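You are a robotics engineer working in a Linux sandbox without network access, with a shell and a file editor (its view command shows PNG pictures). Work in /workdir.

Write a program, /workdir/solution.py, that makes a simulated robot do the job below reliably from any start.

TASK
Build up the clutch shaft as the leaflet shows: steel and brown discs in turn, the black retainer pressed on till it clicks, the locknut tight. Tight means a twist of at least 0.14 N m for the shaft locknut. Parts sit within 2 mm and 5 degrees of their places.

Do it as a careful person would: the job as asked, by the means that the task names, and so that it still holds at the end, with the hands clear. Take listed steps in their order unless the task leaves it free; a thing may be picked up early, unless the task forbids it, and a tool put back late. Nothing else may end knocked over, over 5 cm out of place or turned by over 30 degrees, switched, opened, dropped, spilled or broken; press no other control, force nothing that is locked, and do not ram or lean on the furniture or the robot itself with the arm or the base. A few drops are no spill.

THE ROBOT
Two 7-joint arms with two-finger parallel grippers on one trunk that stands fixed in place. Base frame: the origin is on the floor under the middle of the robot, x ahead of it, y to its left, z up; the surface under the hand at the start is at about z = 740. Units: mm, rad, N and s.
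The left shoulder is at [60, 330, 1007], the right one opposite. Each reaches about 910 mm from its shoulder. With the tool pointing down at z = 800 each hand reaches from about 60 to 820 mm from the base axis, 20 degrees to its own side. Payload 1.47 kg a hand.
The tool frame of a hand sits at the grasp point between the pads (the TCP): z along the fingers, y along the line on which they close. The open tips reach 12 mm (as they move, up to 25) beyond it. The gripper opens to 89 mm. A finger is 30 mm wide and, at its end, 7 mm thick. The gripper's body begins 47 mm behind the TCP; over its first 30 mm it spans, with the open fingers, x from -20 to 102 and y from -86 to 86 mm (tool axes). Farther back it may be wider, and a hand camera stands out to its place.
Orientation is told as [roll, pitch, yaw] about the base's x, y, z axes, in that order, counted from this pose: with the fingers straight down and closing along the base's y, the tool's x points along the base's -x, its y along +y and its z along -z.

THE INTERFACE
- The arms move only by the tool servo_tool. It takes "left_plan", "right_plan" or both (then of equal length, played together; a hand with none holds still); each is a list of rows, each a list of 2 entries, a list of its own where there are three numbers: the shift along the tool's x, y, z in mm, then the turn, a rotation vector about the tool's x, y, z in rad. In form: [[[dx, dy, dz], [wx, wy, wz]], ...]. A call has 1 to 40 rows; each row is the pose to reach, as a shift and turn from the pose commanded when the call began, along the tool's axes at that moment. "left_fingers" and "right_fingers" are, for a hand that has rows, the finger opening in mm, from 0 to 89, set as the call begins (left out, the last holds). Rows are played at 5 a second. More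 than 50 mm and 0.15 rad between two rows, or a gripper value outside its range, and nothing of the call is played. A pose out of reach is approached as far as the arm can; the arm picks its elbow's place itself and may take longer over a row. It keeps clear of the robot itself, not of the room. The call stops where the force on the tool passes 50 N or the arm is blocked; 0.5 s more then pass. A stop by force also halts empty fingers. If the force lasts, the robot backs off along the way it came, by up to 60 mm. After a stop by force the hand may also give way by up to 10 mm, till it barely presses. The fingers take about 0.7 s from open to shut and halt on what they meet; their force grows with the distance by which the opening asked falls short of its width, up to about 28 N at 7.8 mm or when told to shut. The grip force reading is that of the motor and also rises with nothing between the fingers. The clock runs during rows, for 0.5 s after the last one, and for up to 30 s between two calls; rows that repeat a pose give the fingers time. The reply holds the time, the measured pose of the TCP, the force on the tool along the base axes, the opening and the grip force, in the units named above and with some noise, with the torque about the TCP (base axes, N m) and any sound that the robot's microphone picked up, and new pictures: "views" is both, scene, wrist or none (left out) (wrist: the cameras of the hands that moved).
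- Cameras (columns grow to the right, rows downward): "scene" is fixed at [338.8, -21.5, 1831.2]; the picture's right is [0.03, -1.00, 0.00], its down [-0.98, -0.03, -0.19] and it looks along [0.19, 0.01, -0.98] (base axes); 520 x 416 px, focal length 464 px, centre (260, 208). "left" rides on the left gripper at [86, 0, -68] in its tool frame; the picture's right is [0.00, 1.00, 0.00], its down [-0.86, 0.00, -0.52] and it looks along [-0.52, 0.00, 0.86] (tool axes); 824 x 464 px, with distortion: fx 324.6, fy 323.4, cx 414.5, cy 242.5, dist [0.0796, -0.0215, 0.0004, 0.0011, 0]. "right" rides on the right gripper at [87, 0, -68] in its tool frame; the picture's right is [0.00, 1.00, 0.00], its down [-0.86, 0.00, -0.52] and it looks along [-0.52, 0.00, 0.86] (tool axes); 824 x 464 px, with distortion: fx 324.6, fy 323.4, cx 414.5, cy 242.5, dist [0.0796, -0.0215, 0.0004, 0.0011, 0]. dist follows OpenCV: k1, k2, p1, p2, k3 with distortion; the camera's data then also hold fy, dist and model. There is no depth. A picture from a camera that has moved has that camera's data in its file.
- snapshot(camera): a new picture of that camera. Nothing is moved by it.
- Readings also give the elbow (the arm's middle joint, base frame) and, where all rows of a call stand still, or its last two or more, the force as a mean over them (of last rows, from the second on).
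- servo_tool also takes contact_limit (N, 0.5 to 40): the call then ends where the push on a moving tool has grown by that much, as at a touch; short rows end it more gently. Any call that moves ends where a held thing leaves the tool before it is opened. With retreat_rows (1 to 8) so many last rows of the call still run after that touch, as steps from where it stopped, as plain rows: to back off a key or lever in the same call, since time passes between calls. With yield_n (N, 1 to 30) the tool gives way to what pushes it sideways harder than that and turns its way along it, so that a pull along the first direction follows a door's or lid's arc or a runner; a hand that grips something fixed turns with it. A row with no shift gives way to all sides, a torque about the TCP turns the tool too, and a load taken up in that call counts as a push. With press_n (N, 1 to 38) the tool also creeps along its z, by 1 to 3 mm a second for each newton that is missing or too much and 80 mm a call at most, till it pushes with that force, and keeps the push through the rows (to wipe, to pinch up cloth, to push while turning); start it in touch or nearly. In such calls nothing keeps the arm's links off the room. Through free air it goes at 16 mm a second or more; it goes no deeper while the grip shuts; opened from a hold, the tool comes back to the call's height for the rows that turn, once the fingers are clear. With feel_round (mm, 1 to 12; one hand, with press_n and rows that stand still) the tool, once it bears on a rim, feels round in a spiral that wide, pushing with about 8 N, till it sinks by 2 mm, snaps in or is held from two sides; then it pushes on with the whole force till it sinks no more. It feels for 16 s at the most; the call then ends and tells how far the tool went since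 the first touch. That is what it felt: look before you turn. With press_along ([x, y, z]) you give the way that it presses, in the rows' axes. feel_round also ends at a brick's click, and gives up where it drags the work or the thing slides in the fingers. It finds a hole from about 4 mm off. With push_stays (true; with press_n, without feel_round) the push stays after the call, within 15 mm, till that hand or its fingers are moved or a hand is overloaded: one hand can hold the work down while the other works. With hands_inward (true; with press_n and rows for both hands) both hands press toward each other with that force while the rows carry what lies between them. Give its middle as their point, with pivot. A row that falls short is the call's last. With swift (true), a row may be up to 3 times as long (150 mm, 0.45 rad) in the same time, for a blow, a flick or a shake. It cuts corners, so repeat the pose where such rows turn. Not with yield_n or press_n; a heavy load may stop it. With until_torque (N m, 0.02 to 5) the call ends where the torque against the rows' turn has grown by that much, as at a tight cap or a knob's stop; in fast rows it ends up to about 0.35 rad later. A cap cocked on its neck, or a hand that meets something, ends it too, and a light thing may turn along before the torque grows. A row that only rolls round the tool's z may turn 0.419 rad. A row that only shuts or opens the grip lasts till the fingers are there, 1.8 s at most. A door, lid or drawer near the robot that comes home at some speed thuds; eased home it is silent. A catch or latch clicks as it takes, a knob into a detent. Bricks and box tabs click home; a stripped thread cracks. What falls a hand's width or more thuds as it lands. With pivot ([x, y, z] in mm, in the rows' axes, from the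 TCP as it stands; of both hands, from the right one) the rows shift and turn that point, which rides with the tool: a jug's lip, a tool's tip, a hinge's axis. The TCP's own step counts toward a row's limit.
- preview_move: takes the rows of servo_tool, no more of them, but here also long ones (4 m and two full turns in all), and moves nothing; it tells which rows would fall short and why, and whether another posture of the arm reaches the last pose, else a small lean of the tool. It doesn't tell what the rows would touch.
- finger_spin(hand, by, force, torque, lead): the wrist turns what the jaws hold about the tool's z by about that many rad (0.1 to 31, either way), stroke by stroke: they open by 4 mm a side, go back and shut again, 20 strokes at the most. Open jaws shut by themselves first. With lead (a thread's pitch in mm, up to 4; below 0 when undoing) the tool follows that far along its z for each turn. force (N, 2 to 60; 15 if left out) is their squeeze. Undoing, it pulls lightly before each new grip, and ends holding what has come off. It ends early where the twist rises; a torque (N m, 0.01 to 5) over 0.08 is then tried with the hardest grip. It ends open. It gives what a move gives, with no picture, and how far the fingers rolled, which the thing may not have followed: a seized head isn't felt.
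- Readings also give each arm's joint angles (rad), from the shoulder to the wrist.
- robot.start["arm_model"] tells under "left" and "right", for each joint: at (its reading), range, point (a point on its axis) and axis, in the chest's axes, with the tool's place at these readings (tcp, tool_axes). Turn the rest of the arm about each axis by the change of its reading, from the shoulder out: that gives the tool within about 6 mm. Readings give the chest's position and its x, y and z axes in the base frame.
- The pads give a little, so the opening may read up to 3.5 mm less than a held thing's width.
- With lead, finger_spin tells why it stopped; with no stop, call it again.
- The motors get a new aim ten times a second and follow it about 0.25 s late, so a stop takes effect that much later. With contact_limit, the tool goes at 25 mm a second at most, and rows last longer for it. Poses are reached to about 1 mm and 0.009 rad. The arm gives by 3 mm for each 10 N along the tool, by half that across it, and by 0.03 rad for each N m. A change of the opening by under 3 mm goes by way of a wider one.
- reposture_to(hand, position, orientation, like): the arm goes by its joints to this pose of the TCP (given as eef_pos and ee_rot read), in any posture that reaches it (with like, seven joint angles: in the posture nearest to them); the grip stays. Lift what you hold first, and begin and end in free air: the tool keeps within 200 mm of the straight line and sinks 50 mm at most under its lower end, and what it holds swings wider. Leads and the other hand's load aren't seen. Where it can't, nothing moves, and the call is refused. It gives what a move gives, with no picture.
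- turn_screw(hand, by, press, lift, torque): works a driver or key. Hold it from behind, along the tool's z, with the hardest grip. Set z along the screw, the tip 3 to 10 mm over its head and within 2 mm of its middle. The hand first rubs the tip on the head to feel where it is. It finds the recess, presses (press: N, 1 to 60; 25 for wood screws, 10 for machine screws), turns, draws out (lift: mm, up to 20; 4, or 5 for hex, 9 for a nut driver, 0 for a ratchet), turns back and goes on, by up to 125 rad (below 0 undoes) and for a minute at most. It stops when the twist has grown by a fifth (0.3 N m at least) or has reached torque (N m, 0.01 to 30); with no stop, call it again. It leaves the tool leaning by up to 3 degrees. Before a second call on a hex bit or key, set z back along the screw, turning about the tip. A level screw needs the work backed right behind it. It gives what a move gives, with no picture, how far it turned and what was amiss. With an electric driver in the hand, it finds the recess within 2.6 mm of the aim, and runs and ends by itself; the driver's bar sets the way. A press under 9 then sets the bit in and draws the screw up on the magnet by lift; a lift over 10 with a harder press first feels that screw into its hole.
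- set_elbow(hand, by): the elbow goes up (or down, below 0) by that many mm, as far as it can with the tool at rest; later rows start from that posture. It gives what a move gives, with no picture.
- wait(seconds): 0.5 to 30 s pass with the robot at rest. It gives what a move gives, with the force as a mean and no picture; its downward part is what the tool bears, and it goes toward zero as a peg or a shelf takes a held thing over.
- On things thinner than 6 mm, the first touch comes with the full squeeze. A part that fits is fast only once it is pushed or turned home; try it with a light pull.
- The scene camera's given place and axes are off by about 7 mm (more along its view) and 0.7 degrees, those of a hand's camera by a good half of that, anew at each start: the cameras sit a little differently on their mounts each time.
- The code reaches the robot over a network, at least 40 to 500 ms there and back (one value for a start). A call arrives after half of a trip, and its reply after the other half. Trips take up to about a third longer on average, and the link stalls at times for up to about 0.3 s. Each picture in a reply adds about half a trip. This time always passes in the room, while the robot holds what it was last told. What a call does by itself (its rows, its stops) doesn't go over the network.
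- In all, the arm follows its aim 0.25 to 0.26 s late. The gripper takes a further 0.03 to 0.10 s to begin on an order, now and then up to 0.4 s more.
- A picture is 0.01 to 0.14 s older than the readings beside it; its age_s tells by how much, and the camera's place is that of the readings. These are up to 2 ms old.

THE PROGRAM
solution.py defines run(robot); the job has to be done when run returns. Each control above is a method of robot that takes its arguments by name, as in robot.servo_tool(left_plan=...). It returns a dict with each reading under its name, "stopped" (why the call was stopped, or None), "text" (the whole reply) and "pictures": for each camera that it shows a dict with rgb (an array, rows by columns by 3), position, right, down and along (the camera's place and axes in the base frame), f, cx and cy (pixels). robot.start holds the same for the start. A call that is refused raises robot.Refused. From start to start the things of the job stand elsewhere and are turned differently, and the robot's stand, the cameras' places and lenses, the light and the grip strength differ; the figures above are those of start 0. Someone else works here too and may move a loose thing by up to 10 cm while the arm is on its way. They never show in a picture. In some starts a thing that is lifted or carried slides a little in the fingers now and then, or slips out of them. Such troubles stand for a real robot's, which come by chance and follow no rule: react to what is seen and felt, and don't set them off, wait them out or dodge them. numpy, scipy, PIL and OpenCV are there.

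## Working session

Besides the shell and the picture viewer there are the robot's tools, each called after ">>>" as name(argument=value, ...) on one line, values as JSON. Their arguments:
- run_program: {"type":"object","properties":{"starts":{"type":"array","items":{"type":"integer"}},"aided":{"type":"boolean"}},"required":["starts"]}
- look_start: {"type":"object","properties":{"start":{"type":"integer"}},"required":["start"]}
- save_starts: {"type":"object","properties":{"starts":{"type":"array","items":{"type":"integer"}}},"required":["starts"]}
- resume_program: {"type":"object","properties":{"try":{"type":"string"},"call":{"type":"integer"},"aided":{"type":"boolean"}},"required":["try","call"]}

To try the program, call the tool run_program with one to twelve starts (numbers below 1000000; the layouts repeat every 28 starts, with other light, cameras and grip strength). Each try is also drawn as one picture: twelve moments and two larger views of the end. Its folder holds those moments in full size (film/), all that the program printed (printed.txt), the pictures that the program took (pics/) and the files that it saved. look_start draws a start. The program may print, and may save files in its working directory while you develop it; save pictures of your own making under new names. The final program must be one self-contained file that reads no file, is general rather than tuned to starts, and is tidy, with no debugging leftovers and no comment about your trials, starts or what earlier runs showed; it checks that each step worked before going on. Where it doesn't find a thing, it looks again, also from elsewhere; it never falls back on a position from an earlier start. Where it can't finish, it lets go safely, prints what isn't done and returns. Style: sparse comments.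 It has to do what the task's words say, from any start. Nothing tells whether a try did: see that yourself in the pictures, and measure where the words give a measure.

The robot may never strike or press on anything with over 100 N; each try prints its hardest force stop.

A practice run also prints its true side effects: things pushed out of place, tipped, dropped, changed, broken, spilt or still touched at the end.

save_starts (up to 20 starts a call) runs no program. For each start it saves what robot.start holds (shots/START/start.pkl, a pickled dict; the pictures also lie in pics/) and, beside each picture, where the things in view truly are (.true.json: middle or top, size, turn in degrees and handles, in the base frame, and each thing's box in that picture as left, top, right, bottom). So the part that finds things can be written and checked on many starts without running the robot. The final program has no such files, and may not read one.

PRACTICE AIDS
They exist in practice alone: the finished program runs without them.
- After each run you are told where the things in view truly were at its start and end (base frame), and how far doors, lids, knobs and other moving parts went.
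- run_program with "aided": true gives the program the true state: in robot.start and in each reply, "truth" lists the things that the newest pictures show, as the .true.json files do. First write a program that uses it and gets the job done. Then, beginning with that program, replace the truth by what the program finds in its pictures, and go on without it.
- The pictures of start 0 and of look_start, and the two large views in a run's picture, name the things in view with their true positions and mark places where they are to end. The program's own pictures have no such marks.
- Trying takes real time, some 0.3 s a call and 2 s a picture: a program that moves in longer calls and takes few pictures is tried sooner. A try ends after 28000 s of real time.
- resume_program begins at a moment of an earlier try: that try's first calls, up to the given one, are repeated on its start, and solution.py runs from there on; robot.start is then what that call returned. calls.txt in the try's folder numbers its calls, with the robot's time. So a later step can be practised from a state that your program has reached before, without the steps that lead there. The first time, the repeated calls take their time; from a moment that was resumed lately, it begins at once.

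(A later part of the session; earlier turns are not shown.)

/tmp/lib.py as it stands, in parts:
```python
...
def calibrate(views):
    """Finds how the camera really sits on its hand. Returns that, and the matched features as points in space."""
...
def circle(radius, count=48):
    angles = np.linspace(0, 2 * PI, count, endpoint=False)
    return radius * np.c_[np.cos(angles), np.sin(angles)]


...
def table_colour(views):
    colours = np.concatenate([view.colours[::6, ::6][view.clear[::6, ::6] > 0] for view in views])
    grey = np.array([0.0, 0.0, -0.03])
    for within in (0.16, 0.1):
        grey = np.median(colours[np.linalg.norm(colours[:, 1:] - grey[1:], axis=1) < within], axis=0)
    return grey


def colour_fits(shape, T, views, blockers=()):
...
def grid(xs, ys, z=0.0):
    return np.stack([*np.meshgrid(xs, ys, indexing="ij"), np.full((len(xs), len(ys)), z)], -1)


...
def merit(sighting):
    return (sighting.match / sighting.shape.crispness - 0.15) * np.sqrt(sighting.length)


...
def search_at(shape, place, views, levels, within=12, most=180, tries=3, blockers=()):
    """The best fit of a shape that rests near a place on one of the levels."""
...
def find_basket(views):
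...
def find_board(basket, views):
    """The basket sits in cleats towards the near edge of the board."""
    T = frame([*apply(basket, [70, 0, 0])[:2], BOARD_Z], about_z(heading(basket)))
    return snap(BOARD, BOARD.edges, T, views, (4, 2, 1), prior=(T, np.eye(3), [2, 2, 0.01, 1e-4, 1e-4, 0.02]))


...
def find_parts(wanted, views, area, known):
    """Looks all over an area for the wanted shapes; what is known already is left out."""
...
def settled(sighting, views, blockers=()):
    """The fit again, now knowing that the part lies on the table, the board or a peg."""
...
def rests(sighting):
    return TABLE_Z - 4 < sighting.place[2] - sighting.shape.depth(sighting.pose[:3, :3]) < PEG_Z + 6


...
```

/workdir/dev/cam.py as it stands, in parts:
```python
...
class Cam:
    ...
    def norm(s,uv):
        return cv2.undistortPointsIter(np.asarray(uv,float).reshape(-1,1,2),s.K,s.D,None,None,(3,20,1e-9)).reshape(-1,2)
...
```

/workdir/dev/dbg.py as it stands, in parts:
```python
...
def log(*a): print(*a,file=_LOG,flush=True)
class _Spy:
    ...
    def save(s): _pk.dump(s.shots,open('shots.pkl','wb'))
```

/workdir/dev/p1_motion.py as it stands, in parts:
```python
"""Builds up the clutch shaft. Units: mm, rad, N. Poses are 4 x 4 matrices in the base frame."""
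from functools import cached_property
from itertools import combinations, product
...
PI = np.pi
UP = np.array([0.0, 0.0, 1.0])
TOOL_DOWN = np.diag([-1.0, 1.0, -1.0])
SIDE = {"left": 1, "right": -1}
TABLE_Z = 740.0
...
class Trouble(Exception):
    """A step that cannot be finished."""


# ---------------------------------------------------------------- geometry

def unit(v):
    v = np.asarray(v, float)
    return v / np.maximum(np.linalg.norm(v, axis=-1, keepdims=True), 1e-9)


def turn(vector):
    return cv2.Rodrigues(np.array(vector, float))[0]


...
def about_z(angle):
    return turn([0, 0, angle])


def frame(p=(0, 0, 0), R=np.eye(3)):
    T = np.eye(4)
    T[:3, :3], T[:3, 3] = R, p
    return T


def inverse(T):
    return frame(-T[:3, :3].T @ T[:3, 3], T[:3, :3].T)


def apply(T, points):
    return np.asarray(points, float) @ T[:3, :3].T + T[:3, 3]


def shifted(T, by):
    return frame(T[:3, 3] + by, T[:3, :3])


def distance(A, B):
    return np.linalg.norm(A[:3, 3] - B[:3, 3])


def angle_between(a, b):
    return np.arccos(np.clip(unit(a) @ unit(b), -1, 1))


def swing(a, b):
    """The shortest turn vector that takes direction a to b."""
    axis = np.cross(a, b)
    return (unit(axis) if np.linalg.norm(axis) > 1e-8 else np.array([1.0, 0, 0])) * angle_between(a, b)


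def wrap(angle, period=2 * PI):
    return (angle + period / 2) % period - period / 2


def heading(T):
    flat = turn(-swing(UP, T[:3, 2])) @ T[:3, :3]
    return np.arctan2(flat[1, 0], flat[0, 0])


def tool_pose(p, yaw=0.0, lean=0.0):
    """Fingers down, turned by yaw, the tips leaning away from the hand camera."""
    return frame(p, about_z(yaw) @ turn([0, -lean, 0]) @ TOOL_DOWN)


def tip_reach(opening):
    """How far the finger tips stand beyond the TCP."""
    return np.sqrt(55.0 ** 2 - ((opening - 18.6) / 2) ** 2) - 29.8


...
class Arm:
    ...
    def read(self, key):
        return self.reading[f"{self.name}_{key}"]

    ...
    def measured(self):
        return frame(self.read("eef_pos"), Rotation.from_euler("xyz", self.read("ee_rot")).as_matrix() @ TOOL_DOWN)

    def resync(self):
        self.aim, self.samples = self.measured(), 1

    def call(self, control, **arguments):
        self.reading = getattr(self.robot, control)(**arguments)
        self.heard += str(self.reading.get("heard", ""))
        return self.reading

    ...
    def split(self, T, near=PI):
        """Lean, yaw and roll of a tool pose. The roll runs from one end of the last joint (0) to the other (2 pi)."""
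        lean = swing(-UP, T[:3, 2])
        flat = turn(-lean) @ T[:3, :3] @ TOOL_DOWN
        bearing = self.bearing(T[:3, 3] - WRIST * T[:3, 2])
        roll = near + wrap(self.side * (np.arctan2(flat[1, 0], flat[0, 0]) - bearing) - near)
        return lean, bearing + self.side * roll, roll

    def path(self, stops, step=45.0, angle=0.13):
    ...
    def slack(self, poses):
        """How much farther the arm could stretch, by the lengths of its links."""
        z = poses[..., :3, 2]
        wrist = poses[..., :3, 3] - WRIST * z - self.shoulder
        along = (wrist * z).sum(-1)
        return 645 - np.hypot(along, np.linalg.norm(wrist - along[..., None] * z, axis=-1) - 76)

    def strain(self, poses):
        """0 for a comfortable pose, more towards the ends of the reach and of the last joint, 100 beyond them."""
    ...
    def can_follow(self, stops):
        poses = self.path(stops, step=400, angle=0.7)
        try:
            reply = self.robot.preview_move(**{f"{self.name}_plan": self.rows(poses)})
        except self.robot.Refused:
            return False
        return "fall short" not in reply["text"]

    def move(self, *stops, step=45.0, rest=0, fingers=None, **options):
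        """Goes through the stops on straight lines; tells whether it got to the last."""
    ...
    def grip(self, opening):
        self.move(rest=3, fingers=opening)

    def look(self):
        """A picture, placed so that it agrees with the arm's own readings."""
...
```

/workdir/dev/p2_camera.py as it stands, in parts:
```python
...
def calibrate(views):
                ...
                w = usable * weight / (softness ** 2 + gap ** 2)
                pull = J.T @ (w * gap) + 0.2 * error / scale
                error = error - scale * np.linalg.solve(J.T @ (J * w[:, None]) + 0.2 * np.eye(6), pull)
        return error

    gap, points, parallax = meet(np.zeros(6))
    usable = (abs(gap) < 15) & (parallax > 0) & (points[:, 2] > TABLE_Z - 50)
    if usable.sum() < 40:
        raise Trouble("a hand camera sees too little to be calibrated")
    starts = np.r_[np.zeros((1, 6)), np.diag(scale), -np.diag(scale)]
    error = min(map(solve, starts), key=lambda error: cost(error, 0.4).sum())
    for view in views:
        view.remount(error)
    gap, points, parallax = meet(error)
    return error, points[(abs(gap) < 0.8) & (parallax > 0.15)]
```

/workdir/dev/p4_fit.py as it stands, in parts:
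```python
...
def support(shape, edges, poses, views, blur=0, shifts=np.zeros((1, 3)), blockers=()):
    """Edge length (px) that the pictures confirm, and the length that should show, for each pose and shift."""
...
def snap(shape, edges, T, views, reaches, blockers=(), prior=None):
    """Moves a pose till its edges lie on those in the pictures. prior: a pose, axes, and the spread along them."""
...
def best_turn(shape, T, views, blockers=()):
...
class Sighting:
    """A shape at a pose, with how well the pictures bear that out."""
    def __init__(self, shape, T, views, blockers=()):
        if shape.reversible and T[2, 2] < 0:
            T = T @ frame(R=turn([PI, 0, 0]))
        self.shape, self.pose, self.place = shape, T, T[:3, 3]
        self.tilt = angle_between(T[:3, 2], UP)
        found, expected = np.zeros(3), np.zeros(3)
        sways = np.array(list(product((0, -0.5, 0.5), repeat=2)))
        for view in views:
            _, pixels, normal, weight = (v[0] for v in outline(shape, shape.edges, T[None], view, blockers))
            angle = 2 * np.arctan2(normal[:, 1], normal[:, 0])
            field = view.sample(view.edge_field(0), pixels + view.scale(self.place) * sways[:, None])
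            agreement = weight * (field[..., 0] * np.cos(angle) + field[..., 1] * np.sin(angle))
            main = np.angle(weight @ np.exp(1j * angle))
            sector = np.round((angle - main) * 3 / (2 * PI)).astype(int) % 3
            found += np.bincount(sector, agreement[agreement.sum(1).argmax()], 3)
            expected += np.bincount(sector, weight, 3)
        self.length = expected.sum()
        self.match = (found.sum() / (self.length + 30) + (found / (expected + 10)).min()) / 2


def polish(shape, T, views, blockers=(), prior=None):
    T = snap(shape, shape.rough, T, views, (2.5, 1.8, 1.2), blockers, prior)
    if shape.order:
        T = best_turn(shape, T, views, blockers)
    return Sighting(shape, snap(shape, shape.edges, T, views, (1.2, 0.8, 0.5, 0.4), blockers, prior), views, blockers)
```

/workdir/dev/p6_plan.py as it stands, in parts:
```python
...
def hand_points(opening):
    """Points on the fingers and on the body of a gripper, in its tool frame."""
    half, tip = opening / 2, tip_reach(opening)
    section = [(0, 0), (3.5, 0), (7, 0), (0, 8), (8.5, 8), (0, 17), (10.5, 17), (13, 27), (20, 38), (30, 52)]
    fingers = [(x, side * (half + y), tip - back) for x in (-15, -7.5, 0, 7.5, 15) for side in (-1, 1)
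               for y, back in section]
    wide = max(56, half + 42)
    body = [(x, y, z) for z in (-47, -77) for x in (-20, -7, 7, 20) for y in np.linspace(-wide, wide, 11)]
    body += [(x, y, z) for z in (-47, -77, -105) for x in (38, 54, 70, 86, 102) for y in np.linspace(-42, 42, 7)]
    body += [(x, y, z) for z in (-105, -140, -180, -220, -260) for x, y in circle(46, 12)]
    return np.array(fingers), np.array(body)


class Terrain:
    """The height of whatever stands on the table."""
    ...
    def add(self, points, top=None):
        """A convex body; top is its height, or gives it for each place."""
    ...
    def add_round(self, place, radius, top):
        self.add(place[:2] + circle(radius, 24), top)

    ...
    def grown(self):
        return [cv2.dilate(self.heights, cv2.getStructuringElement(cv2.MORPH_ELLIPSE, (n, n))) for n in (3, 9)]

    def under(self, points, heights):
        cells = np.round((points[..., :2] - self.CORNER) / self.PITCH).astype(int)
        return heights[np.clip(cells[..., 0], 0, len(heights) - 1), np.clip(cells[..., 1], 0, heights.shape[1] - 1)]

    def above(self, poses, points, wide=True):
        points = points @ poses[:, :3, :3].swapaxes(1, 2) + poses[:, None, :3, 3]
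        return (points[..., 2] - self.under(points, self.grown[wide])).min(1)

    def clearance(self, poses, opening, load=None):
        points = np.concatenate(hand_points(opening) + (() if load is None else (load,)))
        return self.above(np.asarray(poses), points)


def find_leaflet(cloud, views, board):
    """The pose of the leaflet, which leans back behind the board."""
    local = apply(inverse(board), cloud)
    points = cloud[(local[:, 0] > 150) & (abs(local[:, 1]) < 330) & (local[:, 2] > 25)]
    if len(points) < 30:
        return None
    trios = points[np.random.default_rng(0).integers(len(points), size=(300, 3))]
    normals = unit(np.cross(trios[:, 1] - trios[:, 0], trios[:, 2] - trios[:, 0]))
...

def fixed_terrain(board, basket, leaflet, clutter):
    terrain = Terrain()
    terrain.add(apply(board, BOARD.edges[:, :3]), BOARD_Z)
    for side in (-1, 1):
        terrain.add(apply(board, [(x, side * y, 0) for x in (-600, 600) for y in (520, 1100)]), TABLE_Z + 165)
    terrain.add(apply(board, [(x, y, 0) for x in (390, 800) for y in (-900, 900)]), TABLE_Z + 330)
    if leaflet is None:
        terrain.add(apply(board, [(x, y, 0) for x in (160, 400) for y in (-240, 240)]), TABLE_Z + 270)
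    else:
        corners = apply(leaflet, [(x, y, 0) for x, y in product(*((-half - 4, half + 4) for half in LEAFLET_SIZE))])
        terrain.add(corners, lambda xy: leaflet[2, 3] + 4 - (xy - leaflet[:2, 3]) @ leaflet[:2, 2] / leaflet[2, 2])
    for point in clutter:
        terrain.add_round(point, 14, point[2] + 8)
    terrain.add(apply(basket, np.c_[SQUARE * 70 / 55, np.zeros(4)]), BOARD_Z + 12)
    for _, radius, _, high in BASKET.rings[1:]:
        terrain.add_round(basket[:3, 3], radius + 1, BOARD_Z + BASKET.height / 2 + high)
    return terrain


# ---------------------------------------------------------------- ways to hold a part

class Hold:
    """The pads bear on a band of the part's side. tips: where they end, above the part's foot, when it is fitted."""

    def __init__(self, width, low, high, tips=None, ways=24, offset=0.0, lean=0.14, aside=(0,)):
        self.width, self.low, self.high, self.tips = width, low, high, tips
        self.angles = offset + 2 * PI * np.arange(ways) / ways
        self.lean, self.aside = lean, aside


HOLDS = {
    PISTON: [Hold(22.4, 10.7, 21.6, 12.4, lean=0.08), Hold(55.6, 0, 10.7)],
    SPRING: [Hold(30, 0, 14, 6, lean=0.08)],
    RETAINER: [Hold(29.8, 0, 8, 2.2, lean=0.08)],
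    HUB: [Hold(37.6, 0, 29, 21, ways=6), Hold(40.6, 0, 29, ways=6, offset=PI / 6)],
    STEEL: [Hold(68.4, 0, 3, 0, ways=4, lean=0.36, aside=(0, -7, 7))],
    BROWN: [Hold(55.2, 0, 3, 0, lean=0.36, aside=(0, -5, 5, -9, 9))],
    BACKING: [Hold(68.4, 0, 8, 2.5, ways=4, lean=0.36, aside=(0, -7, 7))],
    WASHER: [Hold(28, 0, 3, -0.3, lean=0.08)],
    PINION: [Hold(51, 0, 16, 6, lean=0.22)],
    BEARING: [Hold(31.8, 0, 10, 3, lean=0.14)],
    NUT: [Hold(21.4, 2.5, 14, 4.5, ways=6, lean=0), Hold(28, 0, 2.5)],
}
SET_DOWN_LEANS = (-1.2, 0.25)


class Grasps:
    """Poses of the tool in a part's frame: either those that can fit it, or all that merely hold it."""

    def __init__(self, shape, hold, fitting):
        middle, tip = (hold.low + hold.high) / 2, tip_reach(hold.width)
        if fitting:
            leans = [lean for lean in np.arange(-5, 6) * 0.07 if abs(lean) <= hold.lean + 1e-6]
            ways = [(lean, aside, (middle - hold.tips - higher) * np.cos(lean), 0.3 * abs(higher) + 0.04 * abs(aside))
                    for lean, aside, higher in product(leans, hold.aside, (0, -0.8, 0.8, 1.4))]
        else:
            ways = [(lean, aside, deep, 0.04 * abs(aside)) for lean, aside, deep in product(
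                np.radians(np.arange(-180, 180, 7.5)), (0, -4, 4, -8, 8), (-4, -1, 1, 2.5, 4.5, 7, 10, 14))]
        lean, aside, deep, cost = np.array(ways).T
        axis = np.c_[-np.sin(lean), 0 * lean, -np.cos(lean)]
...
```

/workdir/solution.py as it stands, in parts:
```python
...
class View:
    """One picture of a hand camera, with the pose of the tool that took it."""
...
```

```bash
cd /workdir/dev; python - <<'E'
import re
s=open('p4_fit.py').read()
s=s.replace('''        if shape.reversible and T[2, 2] < 0:
            T = T @ frame(R=turn([PI, 0, 0]))
        self.shape, self.pose''','''        self.shape, self.pose''')
s=s.replace('''    T = snap(shape, shape.rough, T, views, (2.5, 1.8, 1.2), blockers, prior)
    if shape.order:''','''    T = snap(shape, shape.rough, T, views, (2.5, 1.8, 1.2), blockers, prior)
    if shape.reversible and T[2, 2] < 0:
        T = T @ frame(R=turn([PI, 0, 0]))
    if shape.order:''')
open('p4_fit.py','w').write(s)

s=open('p6_plan.py').read()
i=s.index('# ---------------------------------------------------------------- ways to hold')
s=s[:i]+'''# ---------------------------------------------------------------- ways to hold a part

class Hold:
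    """The pads bear on a band of the part's side. tips: where they end, above the part's foot, when it is fitted."""

    def __init__(self, width, low, high, tips=None, ways=24, offset=0.0, lean=0.14, aside=(0,)):
        self.width, self.low, self.high, self.tips = width, low, high, tips
        self.angles = offset + 2 * PI * np.arange(ways) / ways
        self.lean, self.aside = lean, aside


HOLDS = {
    PISTON: [Hold(22.4, 10.7, 21.6, 12.4, lean=0.08), Hold(55.6, 0, 10.7)],
    SPRING: [Hold(30, 0, 14, 6.5, lean=0.08)],
    RETAINER: [Hold(29.8, 0, 8, 2.4, lean=0.08)],
    HUB: [Hold(37.6, 0, 29, 21, ways=6), Hold(40.6, 0, 29, ways=6, offset=PI / 6)],
    STEEL: [Hold(68.4, 0, 3, 0.3, ways=4, lean=0.36, aside=(0, -7, 7))],
    BROWN: [Hold(55.2, 0, 3, 0.3, lean=0.36, aside=(0, -5, 5, -9, 9))],
    BACKING: [Hold(68.4, 0, 8, 2.5, ways=4, lean=0.36, aside=(0, -7, 7))],
    WASHER: [Hold(28, 0, 3, -0.3, lean=0.08)],
    PINION: [Hold(51, 0, 16, 6, lean=0.22)],
    BEARING: [Hold(31.8, 0, 10, 3, lean=0.14)],
    NUT: [Hold(21.4, 2.5, 14, 4.5, ways=6, lean=0), Hold(28, 0, 2.5)],
}
SET_DOWN_LEANS = (-1.0, 0.25)


def backed(poses, by):
    return poses @ frame([0, 0, -by])


def set_down_lean(shape, in_hand):
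    """The lean at which to put a held part down, and how far from upright the part is then."""
    lean = np.arctan2(-in_hand[..., 0, 2], -in_hand[..., 2, 2])
    if shape.reversible:
        lean = wrap(lean - np.mean(SET_DOWN_LEANS), PI) + np.mean(SET_DOWN_LEANS)
    else:
        lean = wrap(lean - np.mean(SET_DOWN_LEANS)) + np.mean(SET_DOWN_LEANS)
    return np.clip(lean, *SET_DOWN_LEANS), abs(lean - np.clip(lean, *SET_DOWN_LEANS))


@cache
def grasps(shape, hold, fitting):
    """Poses of the tool in a part's frame, with their costs: those that can fit it, or all that merely hold it."""
    middle, tip, band = (hold.low + hold.high) / 2, tip_reach(hold.width), hold.high - hold.low
    if fitting:
        leans = [lean for lean in np.arange(-5, 6) * 0.07 if abs(lean) <= hold.lean + 1e-6]
        ways = [(lean, aside, (middle - hold.tips - higher) * np.cos(lean), 0.3 * abs(higher))
                for lean, aside, higher in product(leans, hold.aside, (0, -0.8, 0.8, 1.4))]
    else:
        ways = list(product(np.radians(np.arange(-180, 180, 7.5)), (0, -4, 4, -8, 8, -10.5, 10.5),
                            (-4, -1, 1, 2.5, 4, 5.5, 7, 10, 14), [0]))
    lean, aside, deep, cost = np.array(ways).T
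    axis = np.c_[-np.sin(lean), 0 * lean, -np.cos(lean)]
    centre = np.c_[aside, 0 * lean, tip - deep]
    line = centre[:, None] + np.linspace(-0.5, 0.5, 15)[:, None] * band * axis[:, None]
    covered = ((abs(line[..., 0]) < 15 - 2 * abs(axis[:, 2:])) & (tip - line[..., 2] >= 2 * abs(axis[:, :1]))).mean(1) * band
    good = covered >= min(0.45 * band, 4.5)
    R = Rotation.from_rotvec(np.outer(lean, [0, -1, 0])).as_matrix() @ TOOL_DOWN
    poses = np.tile(np.eye(4), (len(R), 1, 1))
    poses[:, :3, :3], poses[:, :3, 3] = R, (middle - shape.height / 2) * UP - np.einsum("nij,nj->ni", R, centre)
    points = hand_points(hold.width)[0] @ R.swapaxes(1, 2) + poses[:, None, :3, 3]
    for _, outer, low, high in shape.rings[shape.rings[:, 1] > hold.width / 2 + 1]:
        good &= ~((np.linalg.norm(points[..., :2], axis=2) < outer + 5)
                  & (points[..., 2] > low - 0.8) & (points[..., 2] < high + 0.8)).any(1)
    if fitting:
        cost = cost + 0.3 * np.maximum(0, hold.tips - shape.height / 2 - points[..., 2].min(1))
    else:
        cost = cost + 1.5 * np.maximum(0, 1 - covered / min(band, 9)) + 0.1 * np.maximum(0, 5 - deep)
        cost = cost + 3 * set_down_lean(shape, np.linalg.inv(poses))[1]
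    return (np.concatenate([frame(R=about_z(angle)) @ poses[good] for angle in hold.angles]),
            np.tile((cost + 0.04 * abs(aside))[good], len(hold.angles)))


Plan = namedtuple("Plan", "cost arm hold grasp opening fitting")


def plan_grasps(arm, part, hold, terrain, seat_cost=None):
    """Grasps that the arm can reach without touching anything; with seat_cost, only those that can fit the part."""
    fitting = seat_cost is not None
    local, cost = grasps(part.shape, hold, fitting)
    poses = part.pose @ local
    cost = cost + np.maximum(arm.strain(poses), arm.strain(backed(poses, 45)))
    cost += 0.8 * np.arccos(np.clip(-poses[:, 2, 2], -1, 1))
    cost += seat_cost(arm, local) if fitting else 2 * abs(poses[:, 2, 1])
    keep = np.nonzero((cost < 50) & (poses[:, 2, 2] < -0.3))[0]
    plans = []
    for spare in (14, 8):
        opening = min(89, hold.width + spare)
        tips = np.concatenate([hand_points(width)[0] for width in (hold.width, opening)])
        room = terrain.above(poses[keep], tips, wide=False)
        some, room = keep[room > 0.5], room[room > 0.5]
        body = np.min([terrain.above(backed(poses[some], by), hand_points(opening)[1]) for by in (0, 45)], axis=0)
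        way_in = np.min([terrain.above(backed(poses[some], by), tips, wide=False) for by in (10, 25, 45)], axis=0)
        extra = 0.4 * np.maximum(0, 2.2 - room) + 0.05 * np.maximum(0, 20 - body) + 0.1 * (14 - spare)
        plans += [Plan(cost[k] + more, arm, hold, local[k], opening, fitting)
                  for k, more, fine in zip(some, extra, (body > 4) & (way_in > 2)) if fine]
    return plans


def viewpoints(arm, place, terrain, distances):
    """Poses from which the hand camera sees a place, with the directions towards it and the costs."""
    bearing, poses, costs = arm.bearing(place), [], []
    for roll, lean, row, away in product(np.arange(0.8, 5.6, 0.39), (0, 0.3, 0.6, -0.25), (-0.35, -0.1, 0.2), distances):
        R = about_z(bearing) @ turn([0, -lean, 0]) @ about_z(arm.side * roll) @ TOOL_DOWN
        poses.append(frame(place - R @ apply(View.MOUNT, away * unit([0, row, 1])), R))
        costs.append(away / 100 + 0.5 * abs(lean))
    poses = np.array(poses)
    rays = (poses @ View.MOUNT)[:, :3, 3] - place
    targets = place + np.c_[circle(18, 6), np.full(6, 6)]
    lines = targets[:, None] + rays[:, None, None] * np.linspace(0.08, 0.7, 16)[:, None]
    costs = np.array(costs) + 3 * (terrain.under(lines, terrain.heights) > lines[..., 2]).any(2).mean(1)
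    costs += arm.strain(poses) + 100 * (terrain.clearance(poses, 89) < 30)
    return poses[costs < 50], unit(rays[costs < 50]), costs[costs < 50]
'''
s=s.replace('''    body += [(x, y, z) for z in (-105, -140, -180, -220, -260) for x, y in circle(46, 12)]
''','''    body += [(x, y, -back) for back, radius in ((105, 46), (140, 46), (180, 60), (220, 80), (260, 80))
             for x, y in circle(radius, 12)]
''')
open('p6_plan.py','w').write(s)
s=open('p1_motion.py').read()
s=s.replace("from functools import cached_property","from collections import namedtuple\nfrom functools import cache, cached_property")
s=s.replace('''    """A step that cannot be finished."""
''','''    """A step that cannot be finished."""


class Mishap(Exception):
    """An attempt that went wrong and can be made again."""
''')
open('p1_motion.py','w').write(s)
E
cat > p7_job.py <<'E'


# ---------------------------------------------------------------- the job

RIM_Z, SHAFT_Z = BOARD_Z + 69, BOARD_Z + 118
LOWEST_TCP = SHAFT_Z - 46
DISCS = (STEEL, BROWN, BACKING)

# Heights over the board: of a part's foot on its seat, and of its foot once it is past all that could catch it.
Step = namedtuple("Step", "shape seat entered")
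STEPS = [Step(PISTON, 30, 60), Step(SPRING, 41, 49.8), Step(RETAINER, 55, 61.5), Step(HUB, 42, 54),
         Step(STEEL, 41, 68.4), Step(BROWN, 43.8, 70), Step(STEEL, 46.6, 68.4), Step(BROWN, 49.4, 70),
         Step(STEEL, 52.2, 68.4), Step(BROWN, 55, 70), Step(BACKING, 58, 68), Step(WASHER, 71, 80),
         Step(PINION, 74, 80), Step(BEARING, 90, 94), Step(NUT, 101, 113)]

# Place (for the left hand), yaw and lean of the tool.
SURVEY = [((400, 300, 1030), 0.3, -0.15), ((450, 110, 1020), 0.15, 0), ((590, 60, 1000), 1.1, 0),
          ((660, 140, 990), 0.05, 0), ((720, 200, 1000), 0.3, 0.45), ((670, 380, 990), 0.5, 0),
          ((560, 230, 1010), 1.9, 0), ((500, 280, 1020), 3.1, 0)]
NUT_TORQUE = 0.25


def home(arm):
    return tool_pose([330, arm.side * 450, 1020], arm.side * 1.0)


def raised(arm, T, z):
    """The pose lifted to a height, and drawn towards the shoulder as far as the reach asks."""
    if T[2, 3] >= z:
        return T
    T, inward = shifted(T, (z - T[2, 3]) * UP), -about_z(arm.bearing(T[:3, 3]))[:, 0]
    return next((P for P in (shifted(T, by * inward) for by in range(0, 150, 5)) if arm.slack(P) > 12), T)


def solid(shape):
    return shape.hull * np.r_[[shape.radius / shape.rings[:, 1].max()] * 2, 1]


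class Load:
    """A part in a hand; its pose is in the tool's frame."""

    def __init__(self, plan, shape, pose):
        self.arm, self.width, self.shape, self.pose = plan.arm, plan.hold.width, shape, pose

    @property
    def points(self):
        return apply(self.pose, solid(self.shape))

    @property
    def held(self):
        return -4.5 < self.arm.opening - self.width < 4

    @property
    def foot(self):
        return (self.arm.measured() @ self.pose)[2, 3] - self.shape.height / 2


class Job:
    def __init__(self, robot):
        self.arms = [Arm(robot, name) for name in SIDE]
        self.arm, self.load, self.basket, self.hub = self.arms[0], None, None, None
        self.ground, self.loose, self.todo = Terrain(), [], list(STEPS)
        self.dice = np.random.default_rng(1)

    # ------------------------------------------------------------ getting about

    def terrain(self, without=None):
        terrain = Terrain(self.ground.heights)
        for part in self.loose:
            if part is not without:
                terrain.add(apply(part.pose, solid(part.shape)))
        return terrain

    def use(self, arm):
        if arm is not self.arm:
            self.park(self.arm)
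            self.arm = arm

    def park(self, arm):
        if not self.travel(arm, home(arm)):
            raise Trouble(f"the {arm.name} hand finds no way back")

    def routes(self, arm, goal):
        yield [goal]
        for z in (850, 900, 940, 1000):
            yield [raised(arm, arm.aim, z), raised(arm, goal, z), goal]
        for yaw in (1.0, 2.5):
            middle = tool_pose([450, arm.side * 250, 1020], arm.side * yaw)
            yield [raised(arm, backed(arm.aim, 30), 950), middle, raised(arm, backed(goal, 30), 950), goal]

    def travel(self, arm, goal, opening=None, then=(), terrain=None):
        """Takes the first route that is clear and in reach; tells whether the hand got there."""
        terrain, load = terrain or self.terrain(), self.load if self.load and self.load.arm is arm else None
        for stops in self.routes(arm, goal):
            poses = [arm.aim] + arm.path(stops, step=12)
            room = np.min([terrain.clearance(poses, width, load and load.points)
                           for width in (arm.opening, opening or arm.opening)], axis=0)
            if room.min() > min(20, room[0] - 2, room[-1] - 2) and arm.can_follow(stops + list(then)):
                arrived = arm.move(*stops, step=30 if load else 45, rest=1, fingers=opening)
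                self.check_load()
                if arm.reading["stopped"]:
                    raise Mishap(f"the {arm.name} hand was stopped on its way")
                return arrived
        log("   no route", arm.name, goal[:3, 3], arm.split(goal))  #D
        return False

    def check_load(self):
        load = self.load
        if load and not load.held:
            self.load = None
            below = frame([*load.arm.aim[:2, 3], BOARD_Z + load.shape.height / 2])
            self.loose.append(Sighting(load.shape, below, []))
            raise Mishap(f"the {load.shape.name} slipped from the fingers")

    # ------------------------------------------------------------ looking

    def survey(self):
        views, cloud = [], []
        for arm in self.arms:
            arm.move(home(arm))
        for arm in self.arms:
            own = []
            for (x, y, z), yaw, lean in SURVEY:
                arm.move(tool_pose([x, arm.side * y, z], arm.side * yaw, lean), rest=1, fingers=89)
                own.append(arm.look())
            arm.move(home(arm))
            arm.mount_error, points = calibrate(own)
            arm.grey = table_colour(own)
            for view in own:
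                view.grey = arm.grey
            views, cloud = views + own, cloud + [points]
            log("calibrated", arm.name, arm.mount_error)  #D
        basket, cloud = find_basket(views), np.concatenate(cloud)
        if basket is None or basket.match < 0.3:
            raise Trouble("the clutch basket was not found")
        self.basket = frame([*basket.place[:2], BOARD_Z + BASKET.height / 2], about_z(heading(basket.pose)))
        board = find_board(self.basket, views)
        self.find([step.shape for step in self.todo], views, self.whole_area())
        self.ground = fixed_terrain(board, self.basket, find_leaflet(cloud, views, board),
                                    clutter_in(cloud, board, self.loose))
        for part in self.loose:
            if part.shape in PEGGED and part.place[2] > PEG_Z - 3:
                self.ground.add_round(part.place, part.shape.rings[0, 1] - 6, PEG_Z + 1)
        compare(BASKET, self.basket, "survey", basket.match)  #D

    def whole_area(self):
        return grid(np.arange(300, 950, 2.0), self.basket[1, 3] + np.arange(-500, 500, 2.0), BOARD_Z + 3)

    def find(self, shapes, views, area):
        found = find_parts(shapes, views, area, self.loose + [Sighting(BASKET, self.basket, [])])
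        for part in found: compare(part.shape, part.pose, "found", part.match)  #D
        self.loose += found
        return found

    def look_at(self, arm, place, terrain, earlier=(), axis=UP, distances=(185, 230, 290), chance=0.0):
        """A picture of a place, taken well apart from the earlier ones; None if there is no way to one."""
        self.use(arm)
        poses, rays, costs = viewpoints(arm, place, terrain, distances)
        costs += 1.5 * (1 - abs(rays @ axis)) + chance * self.dice.random(len(costs))
        costs += 0.15 * (1 - poses[:, :3, 0] @ arm.aim[:3, 0])
        for view in earlier:
            costs += 4 * np.maximum(0, 0.65 - np.arccos(np.clip(rays @ unit(view.eye - place), -1, 1)))
        for k in np.argsort(costs)[:8]:
            if self.travel(arm, poses[k], 89):
                return arm.look()
        return None

    def nearest_arm(self, place):
        return min(self.arms, key=lambda arm: np.linalg.norm(arm.shoulder - place) - 60 * (arm is self.arm))

    def search_around(self, shape, place):
        """Looks for a part that is not where it was."""
        views = []
        for offset in ((0, 0), (0, 0), (70, 60), (70, -60), (-70, 0)):
            spot = np.r_[place[:2] + offset, BOARD_Z]
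            views.append(self.look_at(self.nearest_arm(place), spot, self.terrain(), views, distances=(270, 320), chance=0.5))
            views = [view for view in views if view]
        steps = np.arange(-170, 170, 2.0)
        return views and self.find([shape], views, grid(place[0] + steps, place[1] + steps, BOARD_Z + 3))

    def search_everywhere(self):
        views = []
        for arm in sorted(self.arms, key=lambda arm: arm is not self.arm):
            for x, y in product((420, 610, 800), (70, 230, 390)):
                spot = np.array([x, self.basket[1, 3] + arm.side * y, BOARD_Z])
                views.append(self.look_at(arm, spot, self.terrain(), views[-2:], distances=(270, 320), chance=1.5))
                views = [view for view in views if view]
        self.loose = []
        self.find([step.shape for step in self.todo], views, self.whole_area())

    def study(self, arm, part, chance):
        """Sees a part from close by. Returns the new sighting, if the part is still there, and the pictures."""
        views, shape = [], part.shape
        self.loose.remove(part)
        for _ in range(2):
            self.loose.append(part)
            try:
                view = self.look_at(arm, part.place, self.terrain(part), views, part.pose[:3, 2], chance=chance)
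            finally:
                self.loose.remove(part)
            views += [view] if view else []
        blockers = [(BASKET.rings, self.basket)]
        levels = (TABLE_Z, BOARD_Z) + (PEG_Z,) * (shape in PEGGED)
        seen = views and search_at(shape, part.place, views, levels, within=14, tries=4, blockers=blockers)
        if views and part.length:
            again = polish(shape, part.pose, views, blockers)
            if colour_fits(shape, again.pose, views, blockers) and (not seen or merit(again) > merit(seen)):
                seen = again
        if seen: compare(shape, seen.pose, "close", seen.match)  #D
        if not seen or seen.match < 0.36 * shape.crispness or not rests(seen):
            return None, views
        self.loose.append(settled(seen, views, blockers))
        return self.loose[-1], views

    # ------------------------------------------------------------ picking up

    def seats(self, step):
        """The poses that a part may have on its seat."""
        first, count = {STEEL: (self.basket, 4), BACKING: (self.basket, 4), BROWN: (self.hub, 6)}.get(
            step.shape, (self.basket, 12))
        place = [*self.basket[:2, 3], BOARD_Z + step.seat + step.shape.height / 2]
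        return np.array([frame(place, about_z(heading(first) + 2 * PI * k / count)) for k in range(count)])

    def seat_strain(self, arm, step, grasp):
        """The strain of each grasp at each seat, all the way down the shaft."""
        poses = self.seats(step) @ grasp[..., None, :, :]
        return np.maximum(arm.strain(poses), arm.strain(frame((SHAFT_Z + 12 - BOARD_Z - step.seat) * UP) @ poses))

    def plans(self, part, step):
        """Ways to pick a part up, the best first. Those that cannot fit it serve to lay it down elsewhere."""
        terrain, holds = self.terrain(part), HOLDS[part.shape]
        plans = [plan for arm in self.arms for plan in plan_grasps(
            arm, part, holds[0], terrain, lambda arm, grasp: self.seat_strain(arm, step, grasp).min(-1))]
        if not any(plan.cost < 3 for plan in plans):
            plans += [plan._replace(cost=plan.cost + 3) for arm, hold in product(self.arms, holds)
                      for plan in plan_grasps(arm, part, hold, terrain)]
        return sorted(plans, key=lambda plan: plan.cost)

    def fetch(self, step, chance):
        """Picks up the part for a step; tells whether it is held so that it can be fitted."""
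        shape = step.shape
        if not any(part.shape is shape for part in self.loose):
            self.search_everywhere()
        options = [(part, self.plans(part, step)) for part in self.loose if part.shape is shape]
        if not options:
            raise Mishap(f"the {shape.name} was not found")
        part, plans = min(options, key=lambda option: option[1][0].cost if option[1] else 100)
        seen, views = self.study(plans[0].arm if plans else self.nearest_arm(part.place), part, chance)
        if not seen:
            self.search_around(shape, part.place)
            raise Mishap(f"the {shape.name} is not where it was")
        plans = sorted(self.plans(seen, step), key=lambda plan: plan.cost + 0.5 * (plan.arm is not self.arm)
                       + chance * self.dice.random())
        tried = []
        for plan in plans:
            pose = seen.pose @ plan.grasp
            if len(tried) < 10 and all(arm is not plan.arm or np.linalg.norm(R - pose[:3, :3]) > 0.15 for arm, R in tried):
                tried.append((plan.arm, pose[:3, :3]))
                self.use(plan.arm)
                log("  plan", plan.arm.name, round(plan.cost, 2), plan.fitting, plan.opening, inverse(plan.grasp)[:3, 2:].T)  #D
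                if self.travel(plan.arm, backed(pose, 45), plan.opening, then=[pose]):
                    self.grasp(seen, plan, views)
                    return plan.fitting
        raise Mishap(f"the {shape.name} is out of reach")

    def grasp(self, part, plan, views):
        arm, shape, blockers = plan.arm, part.shape, [(BASKET.rings, self.basket)]
        view = arm.look()
        pose = settled(Sighting(shape, snap(shape, shape.edges, part.pose, views + [view], (1.2, 0.8, 0.5), blockers),
                                views + [view], blockers), views + [view], blockers).pose
        match = Sighting(shape, pose, [view], blockers).match
        compare(shape, pose, "before", match)  #D
        if match < 0.22 * shape.crispness:
            raise Mishap(f"the {shape.name} has moved")
        goal = pose @ plan.grasp
        arm.move(backed(goal, 22), step=20)
        if not arm.move(goal, step=3, contact_limit=4):
            if distance(arm.aim, goal) > 2.5:
                arm.move(backed(goal, 45), step=10)
                raise Mishap(f"the fingers met something on their way to the {shape.name}")
            arm.move(backed(arm.aim, 0.6 + tip_reach(plan.hold.width) - tip_reach(plan.opening)))
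        arm.grip(0)
        offset = apply(inverse(arm.measured()), goal[:3, 3]) * [1, 0, 1]
        load = Load(plan, shape, shifted(inverse(plan.grasp), offset))
        if not load.held:
            arm.grip(max(plan.opening, arm.opening + 5))
            arm.move(backed(goal, 45), step=10)
            raise Mishap(f"the {shape.name} was not gripped as meant")
        self.loose.remove(part)
        self.load = load
        arm.move(shifted(arm.aim, 12 * UP), shifted(backed(arm.aim, 30), 20 * UP), step=8)
        self.check_load()

    def see_load(self):
        """Finds how the part really sits in the fingers. Returns the picture."""
        load, view = self.load, self.load.arm.look()
        shape, axes, guess = load.shape, view.tool[:3, :3], view.tool @ load.pose
        fits = [Sighting(shape, snap(shape, shape.edges, guess, [view], (1.5, 1, 0.6, 0.4), prior=(
            guess, axes, [1.5, 0.3, 0.4, 0.02, 0.03, 0.05])), [view])]
        poses = [frame(guess[:3, 3], turn(pitch * axes[:, 1]) @ guess[:3, :3]) for pitch in np.arange(-0.75, 0.8, 0.15)]
        shifts = grid(np.arange(-9, 9.1, 1.0), np.arange(-9, 9.1, 1.5)).reshape(-1, 3)[:, [0, 2, 1]] @ axes.T
        found, expected = support(shape, shape.rough, np.array(poses), [view], shape.grain, shifts)
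        scores = (found - 0.2 * expected) / np.sqrt(expected + 30)
        for k in np.argsort(-scores.max(1))[:3]:
            start = shifted(poses[k], shifts[scores[k].argmax()])
            fits.append(polish(shape, start, [view], prior=(start, axes, [3, 0.3, 2, 0.02, 0.15, 0.1])))
        best = max(fits, key=lambda fit: merit(fit) * (1.2 if fit is fits[0] else 1))
        compare(shape, best.pose, f"in hand {fits.index(best)} {[round(f.match, 2) for f in fits]} moved {(inverse(view.tool) @ best.pose - load.pose)[:3, 2:].T.ravel()}", best.match)  #D
        if best.match > 0.2 * shape.crispness:
            load.pose = inverse(view.tool) @ best.pose
        return view

    def set_down(self):
        """Lays the held part on a free spot, as near to upright as the hand can."""
        load, arm, terrain = self.load, self.load.arm, self.terrain()
        self.see_load()
        lean = set_down_lean(load.shape, load.pose)[0]
        lowest = apply(tool_pose([0, 0, 0], 0, lean), np.r_[hand_points(load.width)[0], load.points])[:, 2].min()
        spots = terrain.free_spots(self.basket[:3, 3], load.shape.radius)
        reach = [np.minimum(other.slack(np.array([tool_pose(spot + 40 * UP) for spot in spots])),
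                            other.slack(tool_pose([*self.basket[:2, 3], SHAFT_Z + 40]))) for other in self.arms]
        costs = np.maximum(0, 45 - np.max(reach, axis=0)) / 15 + np.linalg.norm((spots - self.basket[:3, 3])[:, :2], axis=1) / 200
        poses = []
        for spot, yaw in product(spots, np.arange(0, 2 * PI, PI / 8)):
            R = tool_pose(spot, yaw, lean)[:3, :3]
            poses.append(frame(spot - R @ load.pose[:3, 3] * [1, 1, 0] - lowest * UP, R))
        poses = np.array(poses)
        costs = np.repeat(costs, 16) + arm.strain(poses) + 0.2 * (1 - poses[:, :3, 0] @ arm.aim[:3, 0])
        costs += 0.2 * np.maximum(0, 20 - terrain.above(poses, hand_points(load.width + 14)[1]))
        for k in np.argsort(costs)[:60:5]:
            if self.travel(arm, shifted(poses[k], 30 * UP), then=[poses[k]]):
                arm.move(shifted(poses[k], 10 * UP), step=10)
                arm.move(shifted(poses[k], -5 * UP), step=1.5, contact_limit=3)
                self.check_load()
                self.loose.append(Sighting(load.shape, arm.measured() @ load.pose, []))
                self.load = None
                arm.grip(load.width + 14)
                arm.move(shifted(backed(arm.aim, 40), 15 * UP), step=10)
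                return
        raise Trouble(f"there is no place to lay the {load.shape.name} down")

    # ------------------------------------------------------------ fitting

    def see_basket(self, view, step):
        """The basket has play in its cleats, and the hub turns on the shaft."""
        blockers = [(self.load.shape.rings, view.tool @ self.load.pose)]
        blockers += [(done.shape.rings, self.seats(done)[0]) for done in STEPS[:-len(self.todo)] if done.seat > 69]
        self.basket = snap(BASKET, BASKET.edges, self.basket, [view], (1.5, 1, 0.6, 0.4), blockers,
                           (self.basket, np.eye(3), [0.7, 0.7, 0.01, 1e-4, 1e-4, 0.01]))
        compare(BASKET, self.basket, "hover", Sighting(BASKET, self.basket, [view], blockers).match)  #D
        if step.shape is BROWN:
            blockers.append((BASKET.rings, self.basket))
            hub = best_turn(HUB, frame([*self.basket[:2, 3], self.hub[2, 3]], self.hub[:3, :3]), [view], blockers)
            self.hub = snap(HUB, HUB.edges, hub, [view], (1, 0.6, 0.4), blockers,
                            (hub, np.eye(3), [0.5, 0.5, 0.01, 1e-4, 1e-4, 0.2]))
            compare(HUB, self.hub, "hover", Sighting(HUB, self.hub, [view], blockers).match)  #D

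    def target(self, step, chance=0.0):
        """Poses of the tool that put the held part on its seat, the best first."""
        arm, grasp = self.load.arm, inverse(self.load.pose)
        poses = self.seats(step) @ grasp
        costs = self.seat_strain(arm, step, grasp) + 0.3 * (1 - poses[:, :3, 0] @ arm.aim[:3, 0])
        costs += chance * self.dice.random(len(costs))
        return [poses[k] for k in np.argsort(costs) if costs[k] < 50]

    def hover(self, step, chance):
        """Brings the held part over the shaft. Returns the tool's pose for its seat."""
        load, arm, lift = self.load, self.load.arm, (SHAFT_Z + 12 - BOARD_Z - step.seat) * UP
        if not any(self.travel(arm, shifted(pose, lift)) for pose in self.target(step, chance)):
            return None
        self.see_basket(self.see_load(), step)
        if abs(set_down_lean(load.shape, load.pose)[0]) > HOLDS[load.shape][0].lean + 0.12 or load.pose[2, 2] > -0.85:
            return None
        return next((pose for pose in self.target(step) if self.travel(arm, shifted(pose, lift - 8 * UP))), None)

    def insert(self, step, seated):
        """Lowers the held part down the shaft; tells whether it got far enough to be let go."""
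        load, arm = self.load, self.load.arm
        tips = apply(seated, hand_points(load.width)[0])[:, 2].min()
        floor = {SPRING: RIM_Z - 15.5, HUB: RIM_Z + 1.5}.get(step.shape, 0)
        goal = shifted(seated, max(-1.5, LOWEST_TCP - seated[2, 3], floor - tips) * UP)
        margin = max(0, BOARD_Z + step.seat - tips) if step.shape in DISCS else 0

        def entered():
            self.check_load()
            log("   foot", round(load.foot, 1), "margin", round(margin, 1))  #D
            return load.foot - margin < BOARD_Z + step.entered

        arm.move(goal, step=2, contact_limit=4)
        if entered():
            return True
        arm.move(rest=3, press_n=6, feel_round=3, press_along=(-arm.aim[2, :3]).tolist())
        arm.resync()
        return entered()

    def let_go(self):
        load, arm = self.load, self.load.arm
        self.load = None
        arm.grip(load.width + (4.5 if load.shape in (SPRING, RETAINER) else 7))
        arm.move(rest=1)

    def touch(self, arm, start, depth, force):
        """Lowers the finger tips onto what is below them. Returns its height."""
        arm.move(shifted(start, -depth * UP), step=2.5, contact_limit=force)
        height = arm.measured()[2, 3] - tip_reach(arm.opening)
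        arm.move(start, step=15)
        return height

    def upright(self, choices):
        """Goes to the easiest of the choices, each a list of poses, with either hand."""
        costs = [(arm.strain(np.array(poses)).max() + (arm is not self.arm) + 0.3 * (1 - poses[0][:3, 0] @ arm.aim[:3, 0]), n, k)
                 for n, arm in enumerate(self.arms) for k, poses in enumerate(choices)]
        return [(self.arms[n], choices[k]) for cost, n, k in sorted(costs) if cost < 50]

    def press_on_shaft(self, step, force):
        """Presses a part home with a finger tip on either side of the shaft. Returns the height of its top."""
        top = BOARD_Z + step.seat + step.shape.height
        opening = 19 if top < RIM_Z else 16
        z = max(top + 22, RIM_Z + 14, self.arm.aim[2, 3] - 10 if self.over_shaft(self.arm) else 0) + tip_reach(opening)
        if self.over_shaft(self.arm) and self.arm.aim[2, 2] < -0.999:
            arm, start = self.arm, frame([*self.basket[:2, 3], z], self.arm.aim[:3, :3])
            start = frame(start[:3, 3], turn(swing(start[:3, 2], -UP)) @ start[:3, :3])
            arm.move(start, step=12)
            arm.grip(opening)
        else:
            self.withdraw()
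            choices = [[tool_pose([*self.basket[:2, 3], SHAFT_Z + 38], yaw)] for yaw in np.arange(0, 2 * PI, PI / 6)]
            arm, (start,) = self.reach_any(choices, opening)
        return self.touch(arm, start, start[2, 3] - max(LOWEST_TCP, top - 4 + tip_reach(opening)), force)

    def press_through_slots(self, step, pair, force):
        """Presses a disc home with one finger, through two opposite slots. Returns the greater height of its top."""
        self.withdraw()
        opening, top = 30, BOARD_Z + step.seat + step.shape.height
        axes, choices = frame([*self.basket[:2, 3], SHAFT_Z + 38], about_z(heading(self.basket) + pair * PI / 2)), []
        for flip, side in product((0, PI), (-1, 1)):
            choices.append([axes @ tool_pose([end * 38.5, side * (opening / 2 + 5.3), 0], flip) for end in (-1, 1)])
        arm, starts = self.reach_any(choices, opening)
        heights = []
        for start in starts:
            start = shifted(start, (RIM_Z + 16 + tip_reach(opening) - start[2, 3]) * UP)
            arm.move(shifted(start, 48 * UP), start, step=25)
            heights.append(self.touch(arm, start, start[2, 3] - max(LOWEST_TCP + 1, top - 4 + tip_reach(opening)), force))
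            arm.move(shifted(start, 48 * UP), step=25)
        log("   heights", np.array(heights) - top)  #D
        return max(heights)

    def reach_any(self, choices, opening):
        for arm, poses in self.upright(choices):
            self.use(arm)
            if self.travel(arm, poses[0], opening, then=poses[1:]):
                return arm, poses
        raise Trouble("neither hand reaches the basket")

    def over_shaft(self, arm):
        return np.linalg.norm((arm.aim - self.basket)[:2, 3]) < 25

    def withdraw(self):
        """Lifts the hand straight off the shaft."""
        arm = self.arm
        if self.over_shaft(arm) and arm.aim[2, 3] < SHAFT_Z + 36:
            arm.move(shifted(arm.aim, (SHAFT_Z + 38 - arm.aim[2, 3]) * UP), step=15)

    def seated(self, step):
        """Presses a part home; tells whether its top is then where it belongs."""
        top = BOARD_Z + step.seat + step.shape.height
        for attempt in range(4):
            force = (12 if step.shape is RETAINER else 5) + 4 * attempt
            if step.shape in DISCS:
                height = self.press_through_slots(step, attempt % 2, force)
            else:
                height = self.press_on_shaft(step, force)
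            log("   top", round(height - top, 1))  #D
            if height < max(top + 1.6, LOWEST_TCP - 22.5):
                break
        self.withdraw()
        return top - 2.2 < height < max(top + 1.6, LOWEST_TCP - 22.5)

    def tighten(self):
        arm = self.load.arm
        self.load = None
        for _ in range(8):
            reply = arm.call("finger_spin", hand=arm.name, by=12, lead=1.5, torque=NUT_TORQUE)
            arm.resync()
            if "rose to the torque" in reply["text"]:
                return True
        return False

    def fit(self, step):
        shape = step.shape
        for attempt in range(12):
            try:
                log("STEP", shape.name, attempt)  #D
                if not self.fetch(step, min(attempt, 3) * 0.3):
                    self.set_down()
                    continue
                for retry in range(3):
                    seat = self.hover(step, 0.6 * retry)
                    if seat is None:
                        break
                    self.arm.heard = ""
                    if self.insert(step, seat):
                        if shape is HUB:
                            self.hub = seat @ self.load.pose
                        if shape is NUT and not self.tighten():
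                            raise Trouble("the locknut does not come tight")
                        if self.load:
                            self.let_go()
                        if not self.seated(step):
                            raise Trouble(f"the {shape.name} does not sit at its place")
                        self.ground.add(apply(self.seats(step)[0], solid(shape)))
                        return
                    self.arm.move(shifted(self.arm.aim, (SHAFT_Z + 12 - self.load.foot) * UP), step=10)
                    self.check_load()
                self.set_down()
            except Mishap as mishap:
                print(f"Trying again: {mishap}.")
                log("MISHAP", mishap)  #D
                self.withdraw()
                if self.load:
                    self.set_down()
        raise Trouble(f"the {shape.name} could not be fitted")


def run(robot):
    robot = spy(robot)  #D
    job = Job(robot)
    try:
        job.survey()
        while job.todo:
            job.fit(job.todo[0])
            job.todo.pop(0)
        print("The clutch shaft is built up and the locknut is tight.")
    except Trouble as trouble:
        print(f"Not done: {trouble}. Still to fit: {', '.join(step.shape.name for step in job.todo)}.")
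    except Exception: log(_tb.format_exc()); print(_tb.format_exc()[-600:])  #D
    job.withdraw()
    job.park(job.arm)
    robot.save()  #D
E
python - <<'E'
s=open('p6_plan.py').read()
s=s.replace('''        return self.above(np.asarray(poses), points)
''','''        return self.above(np.asarray(poses), points)

    def free_spots(self, near, radius):
        """Level places around a point, with room for the fingers."""
        spots = near + grid(np.arange(-180, 200, 20.0), np.arange(-320, 321, 20.0)).reshape(-1, 3)
        spots[:, 2] = self.under(spots, self.heights)
        inner, outer = (self.under(spots[:, None, :2] + np.concatenate([circle(k * r, 24) for k in (0.3, 0.55, 0.8, 1)]),
                                   self.grown[0]) - spots[:, 2:] for r in (radius + 20, radius + 45))
        return spots[(abs(inner).max(1) < 1) & (outer.max(1) < 1) & np.isin(spots[:, 2], (TABLE_Z, BOARD_Z))]
''')
s=s.replace('''def fixed_terrain(''','''def clutter_in(cloud, board, parts):
    """Points on other things beside the board."""
    local = apply(inverse(board), cloud)
    points = cloud[(abs(local[:, 1]) > 385) & (abs(local[:, 1]) < 560) & (local[:, 2] > 0) & (local[:, 2] < 200)]
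    for part in parts:
        points = points[np.linalg.norm((points - part.place)[:, :2], axis=1) > part.shape.radius + 25]
    return points[(np.linalg.norm(points[:, None] - points, axis=2) < 20).sum(1) > 4]


def fixed_terrain(''')
open('p6_plan.py','w').write(s)
s=open('dbg.py').read()
s+='''

np.set_printoptions(precision=2,suppress=True,linewidth=200)
_S=[]
def spy(r):
    _S.append(_Spy(r)); return _S[0]
_KEY={'piston':'piston','spring':'return spring','retainer':'retainer','hub':'hub','steel disc':'steel disc','brown disc':'brown','backing disc':'backing','washer':'washer','pinion':'pinion','bearing':'bearing','locknut':'locknut','basket':'basket'}
def compare(shape,T,tag,match):
    out=f"  {tag} {shape.name} {T[:3,3]} tilt {np.degrees(angle_between(T[:3,2],UP)):.0f} yaw {np.degrees(heading(T)):.0f} m {match:.2f}"
    for shot in _S[0].shots[::-1][:18]:
        c=[t for t in shot['truth'] or [] if _KEY[shape.name] in t['name'] and 'size' in t]
        if c:
            t=min(c,key=lambda t:np.linalg.norm(t['centre']-T[:3,3]))
            if np.linalg.norm(t['centre']-T[:3,3])<40 or len(c)==1 and 'disc' not in shape.name:
                out+=f" | err {T[:3,3]-t['centre']} true tilt {t.get('tilt')}"+(f" dyaw {np.degrees(wrap(heading(T)-np.radians(t['yaw']),2*PI/shape.order)):.1f}" if shape.order else ''); break
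    log(out)
'''
open('dbg.py','w').write(s)
E
cat > build.sh <<'E'
#!/bin/bash
# build.sh [final]
cd /workdir/dev
if [ "$1" = final ]; then cat p[0-9]_*.py | grep -v '#D$' > ../solution.py; else cat p[0-9]_*.py dbg.py > ../solution.py; fi
python -m py_compile ../solution.py && wc -l ../solution.py; rm -rf ../__pycache__
E
chmod +x build.sh; ./build.sh
```

```text
1684 ../solution.py
```

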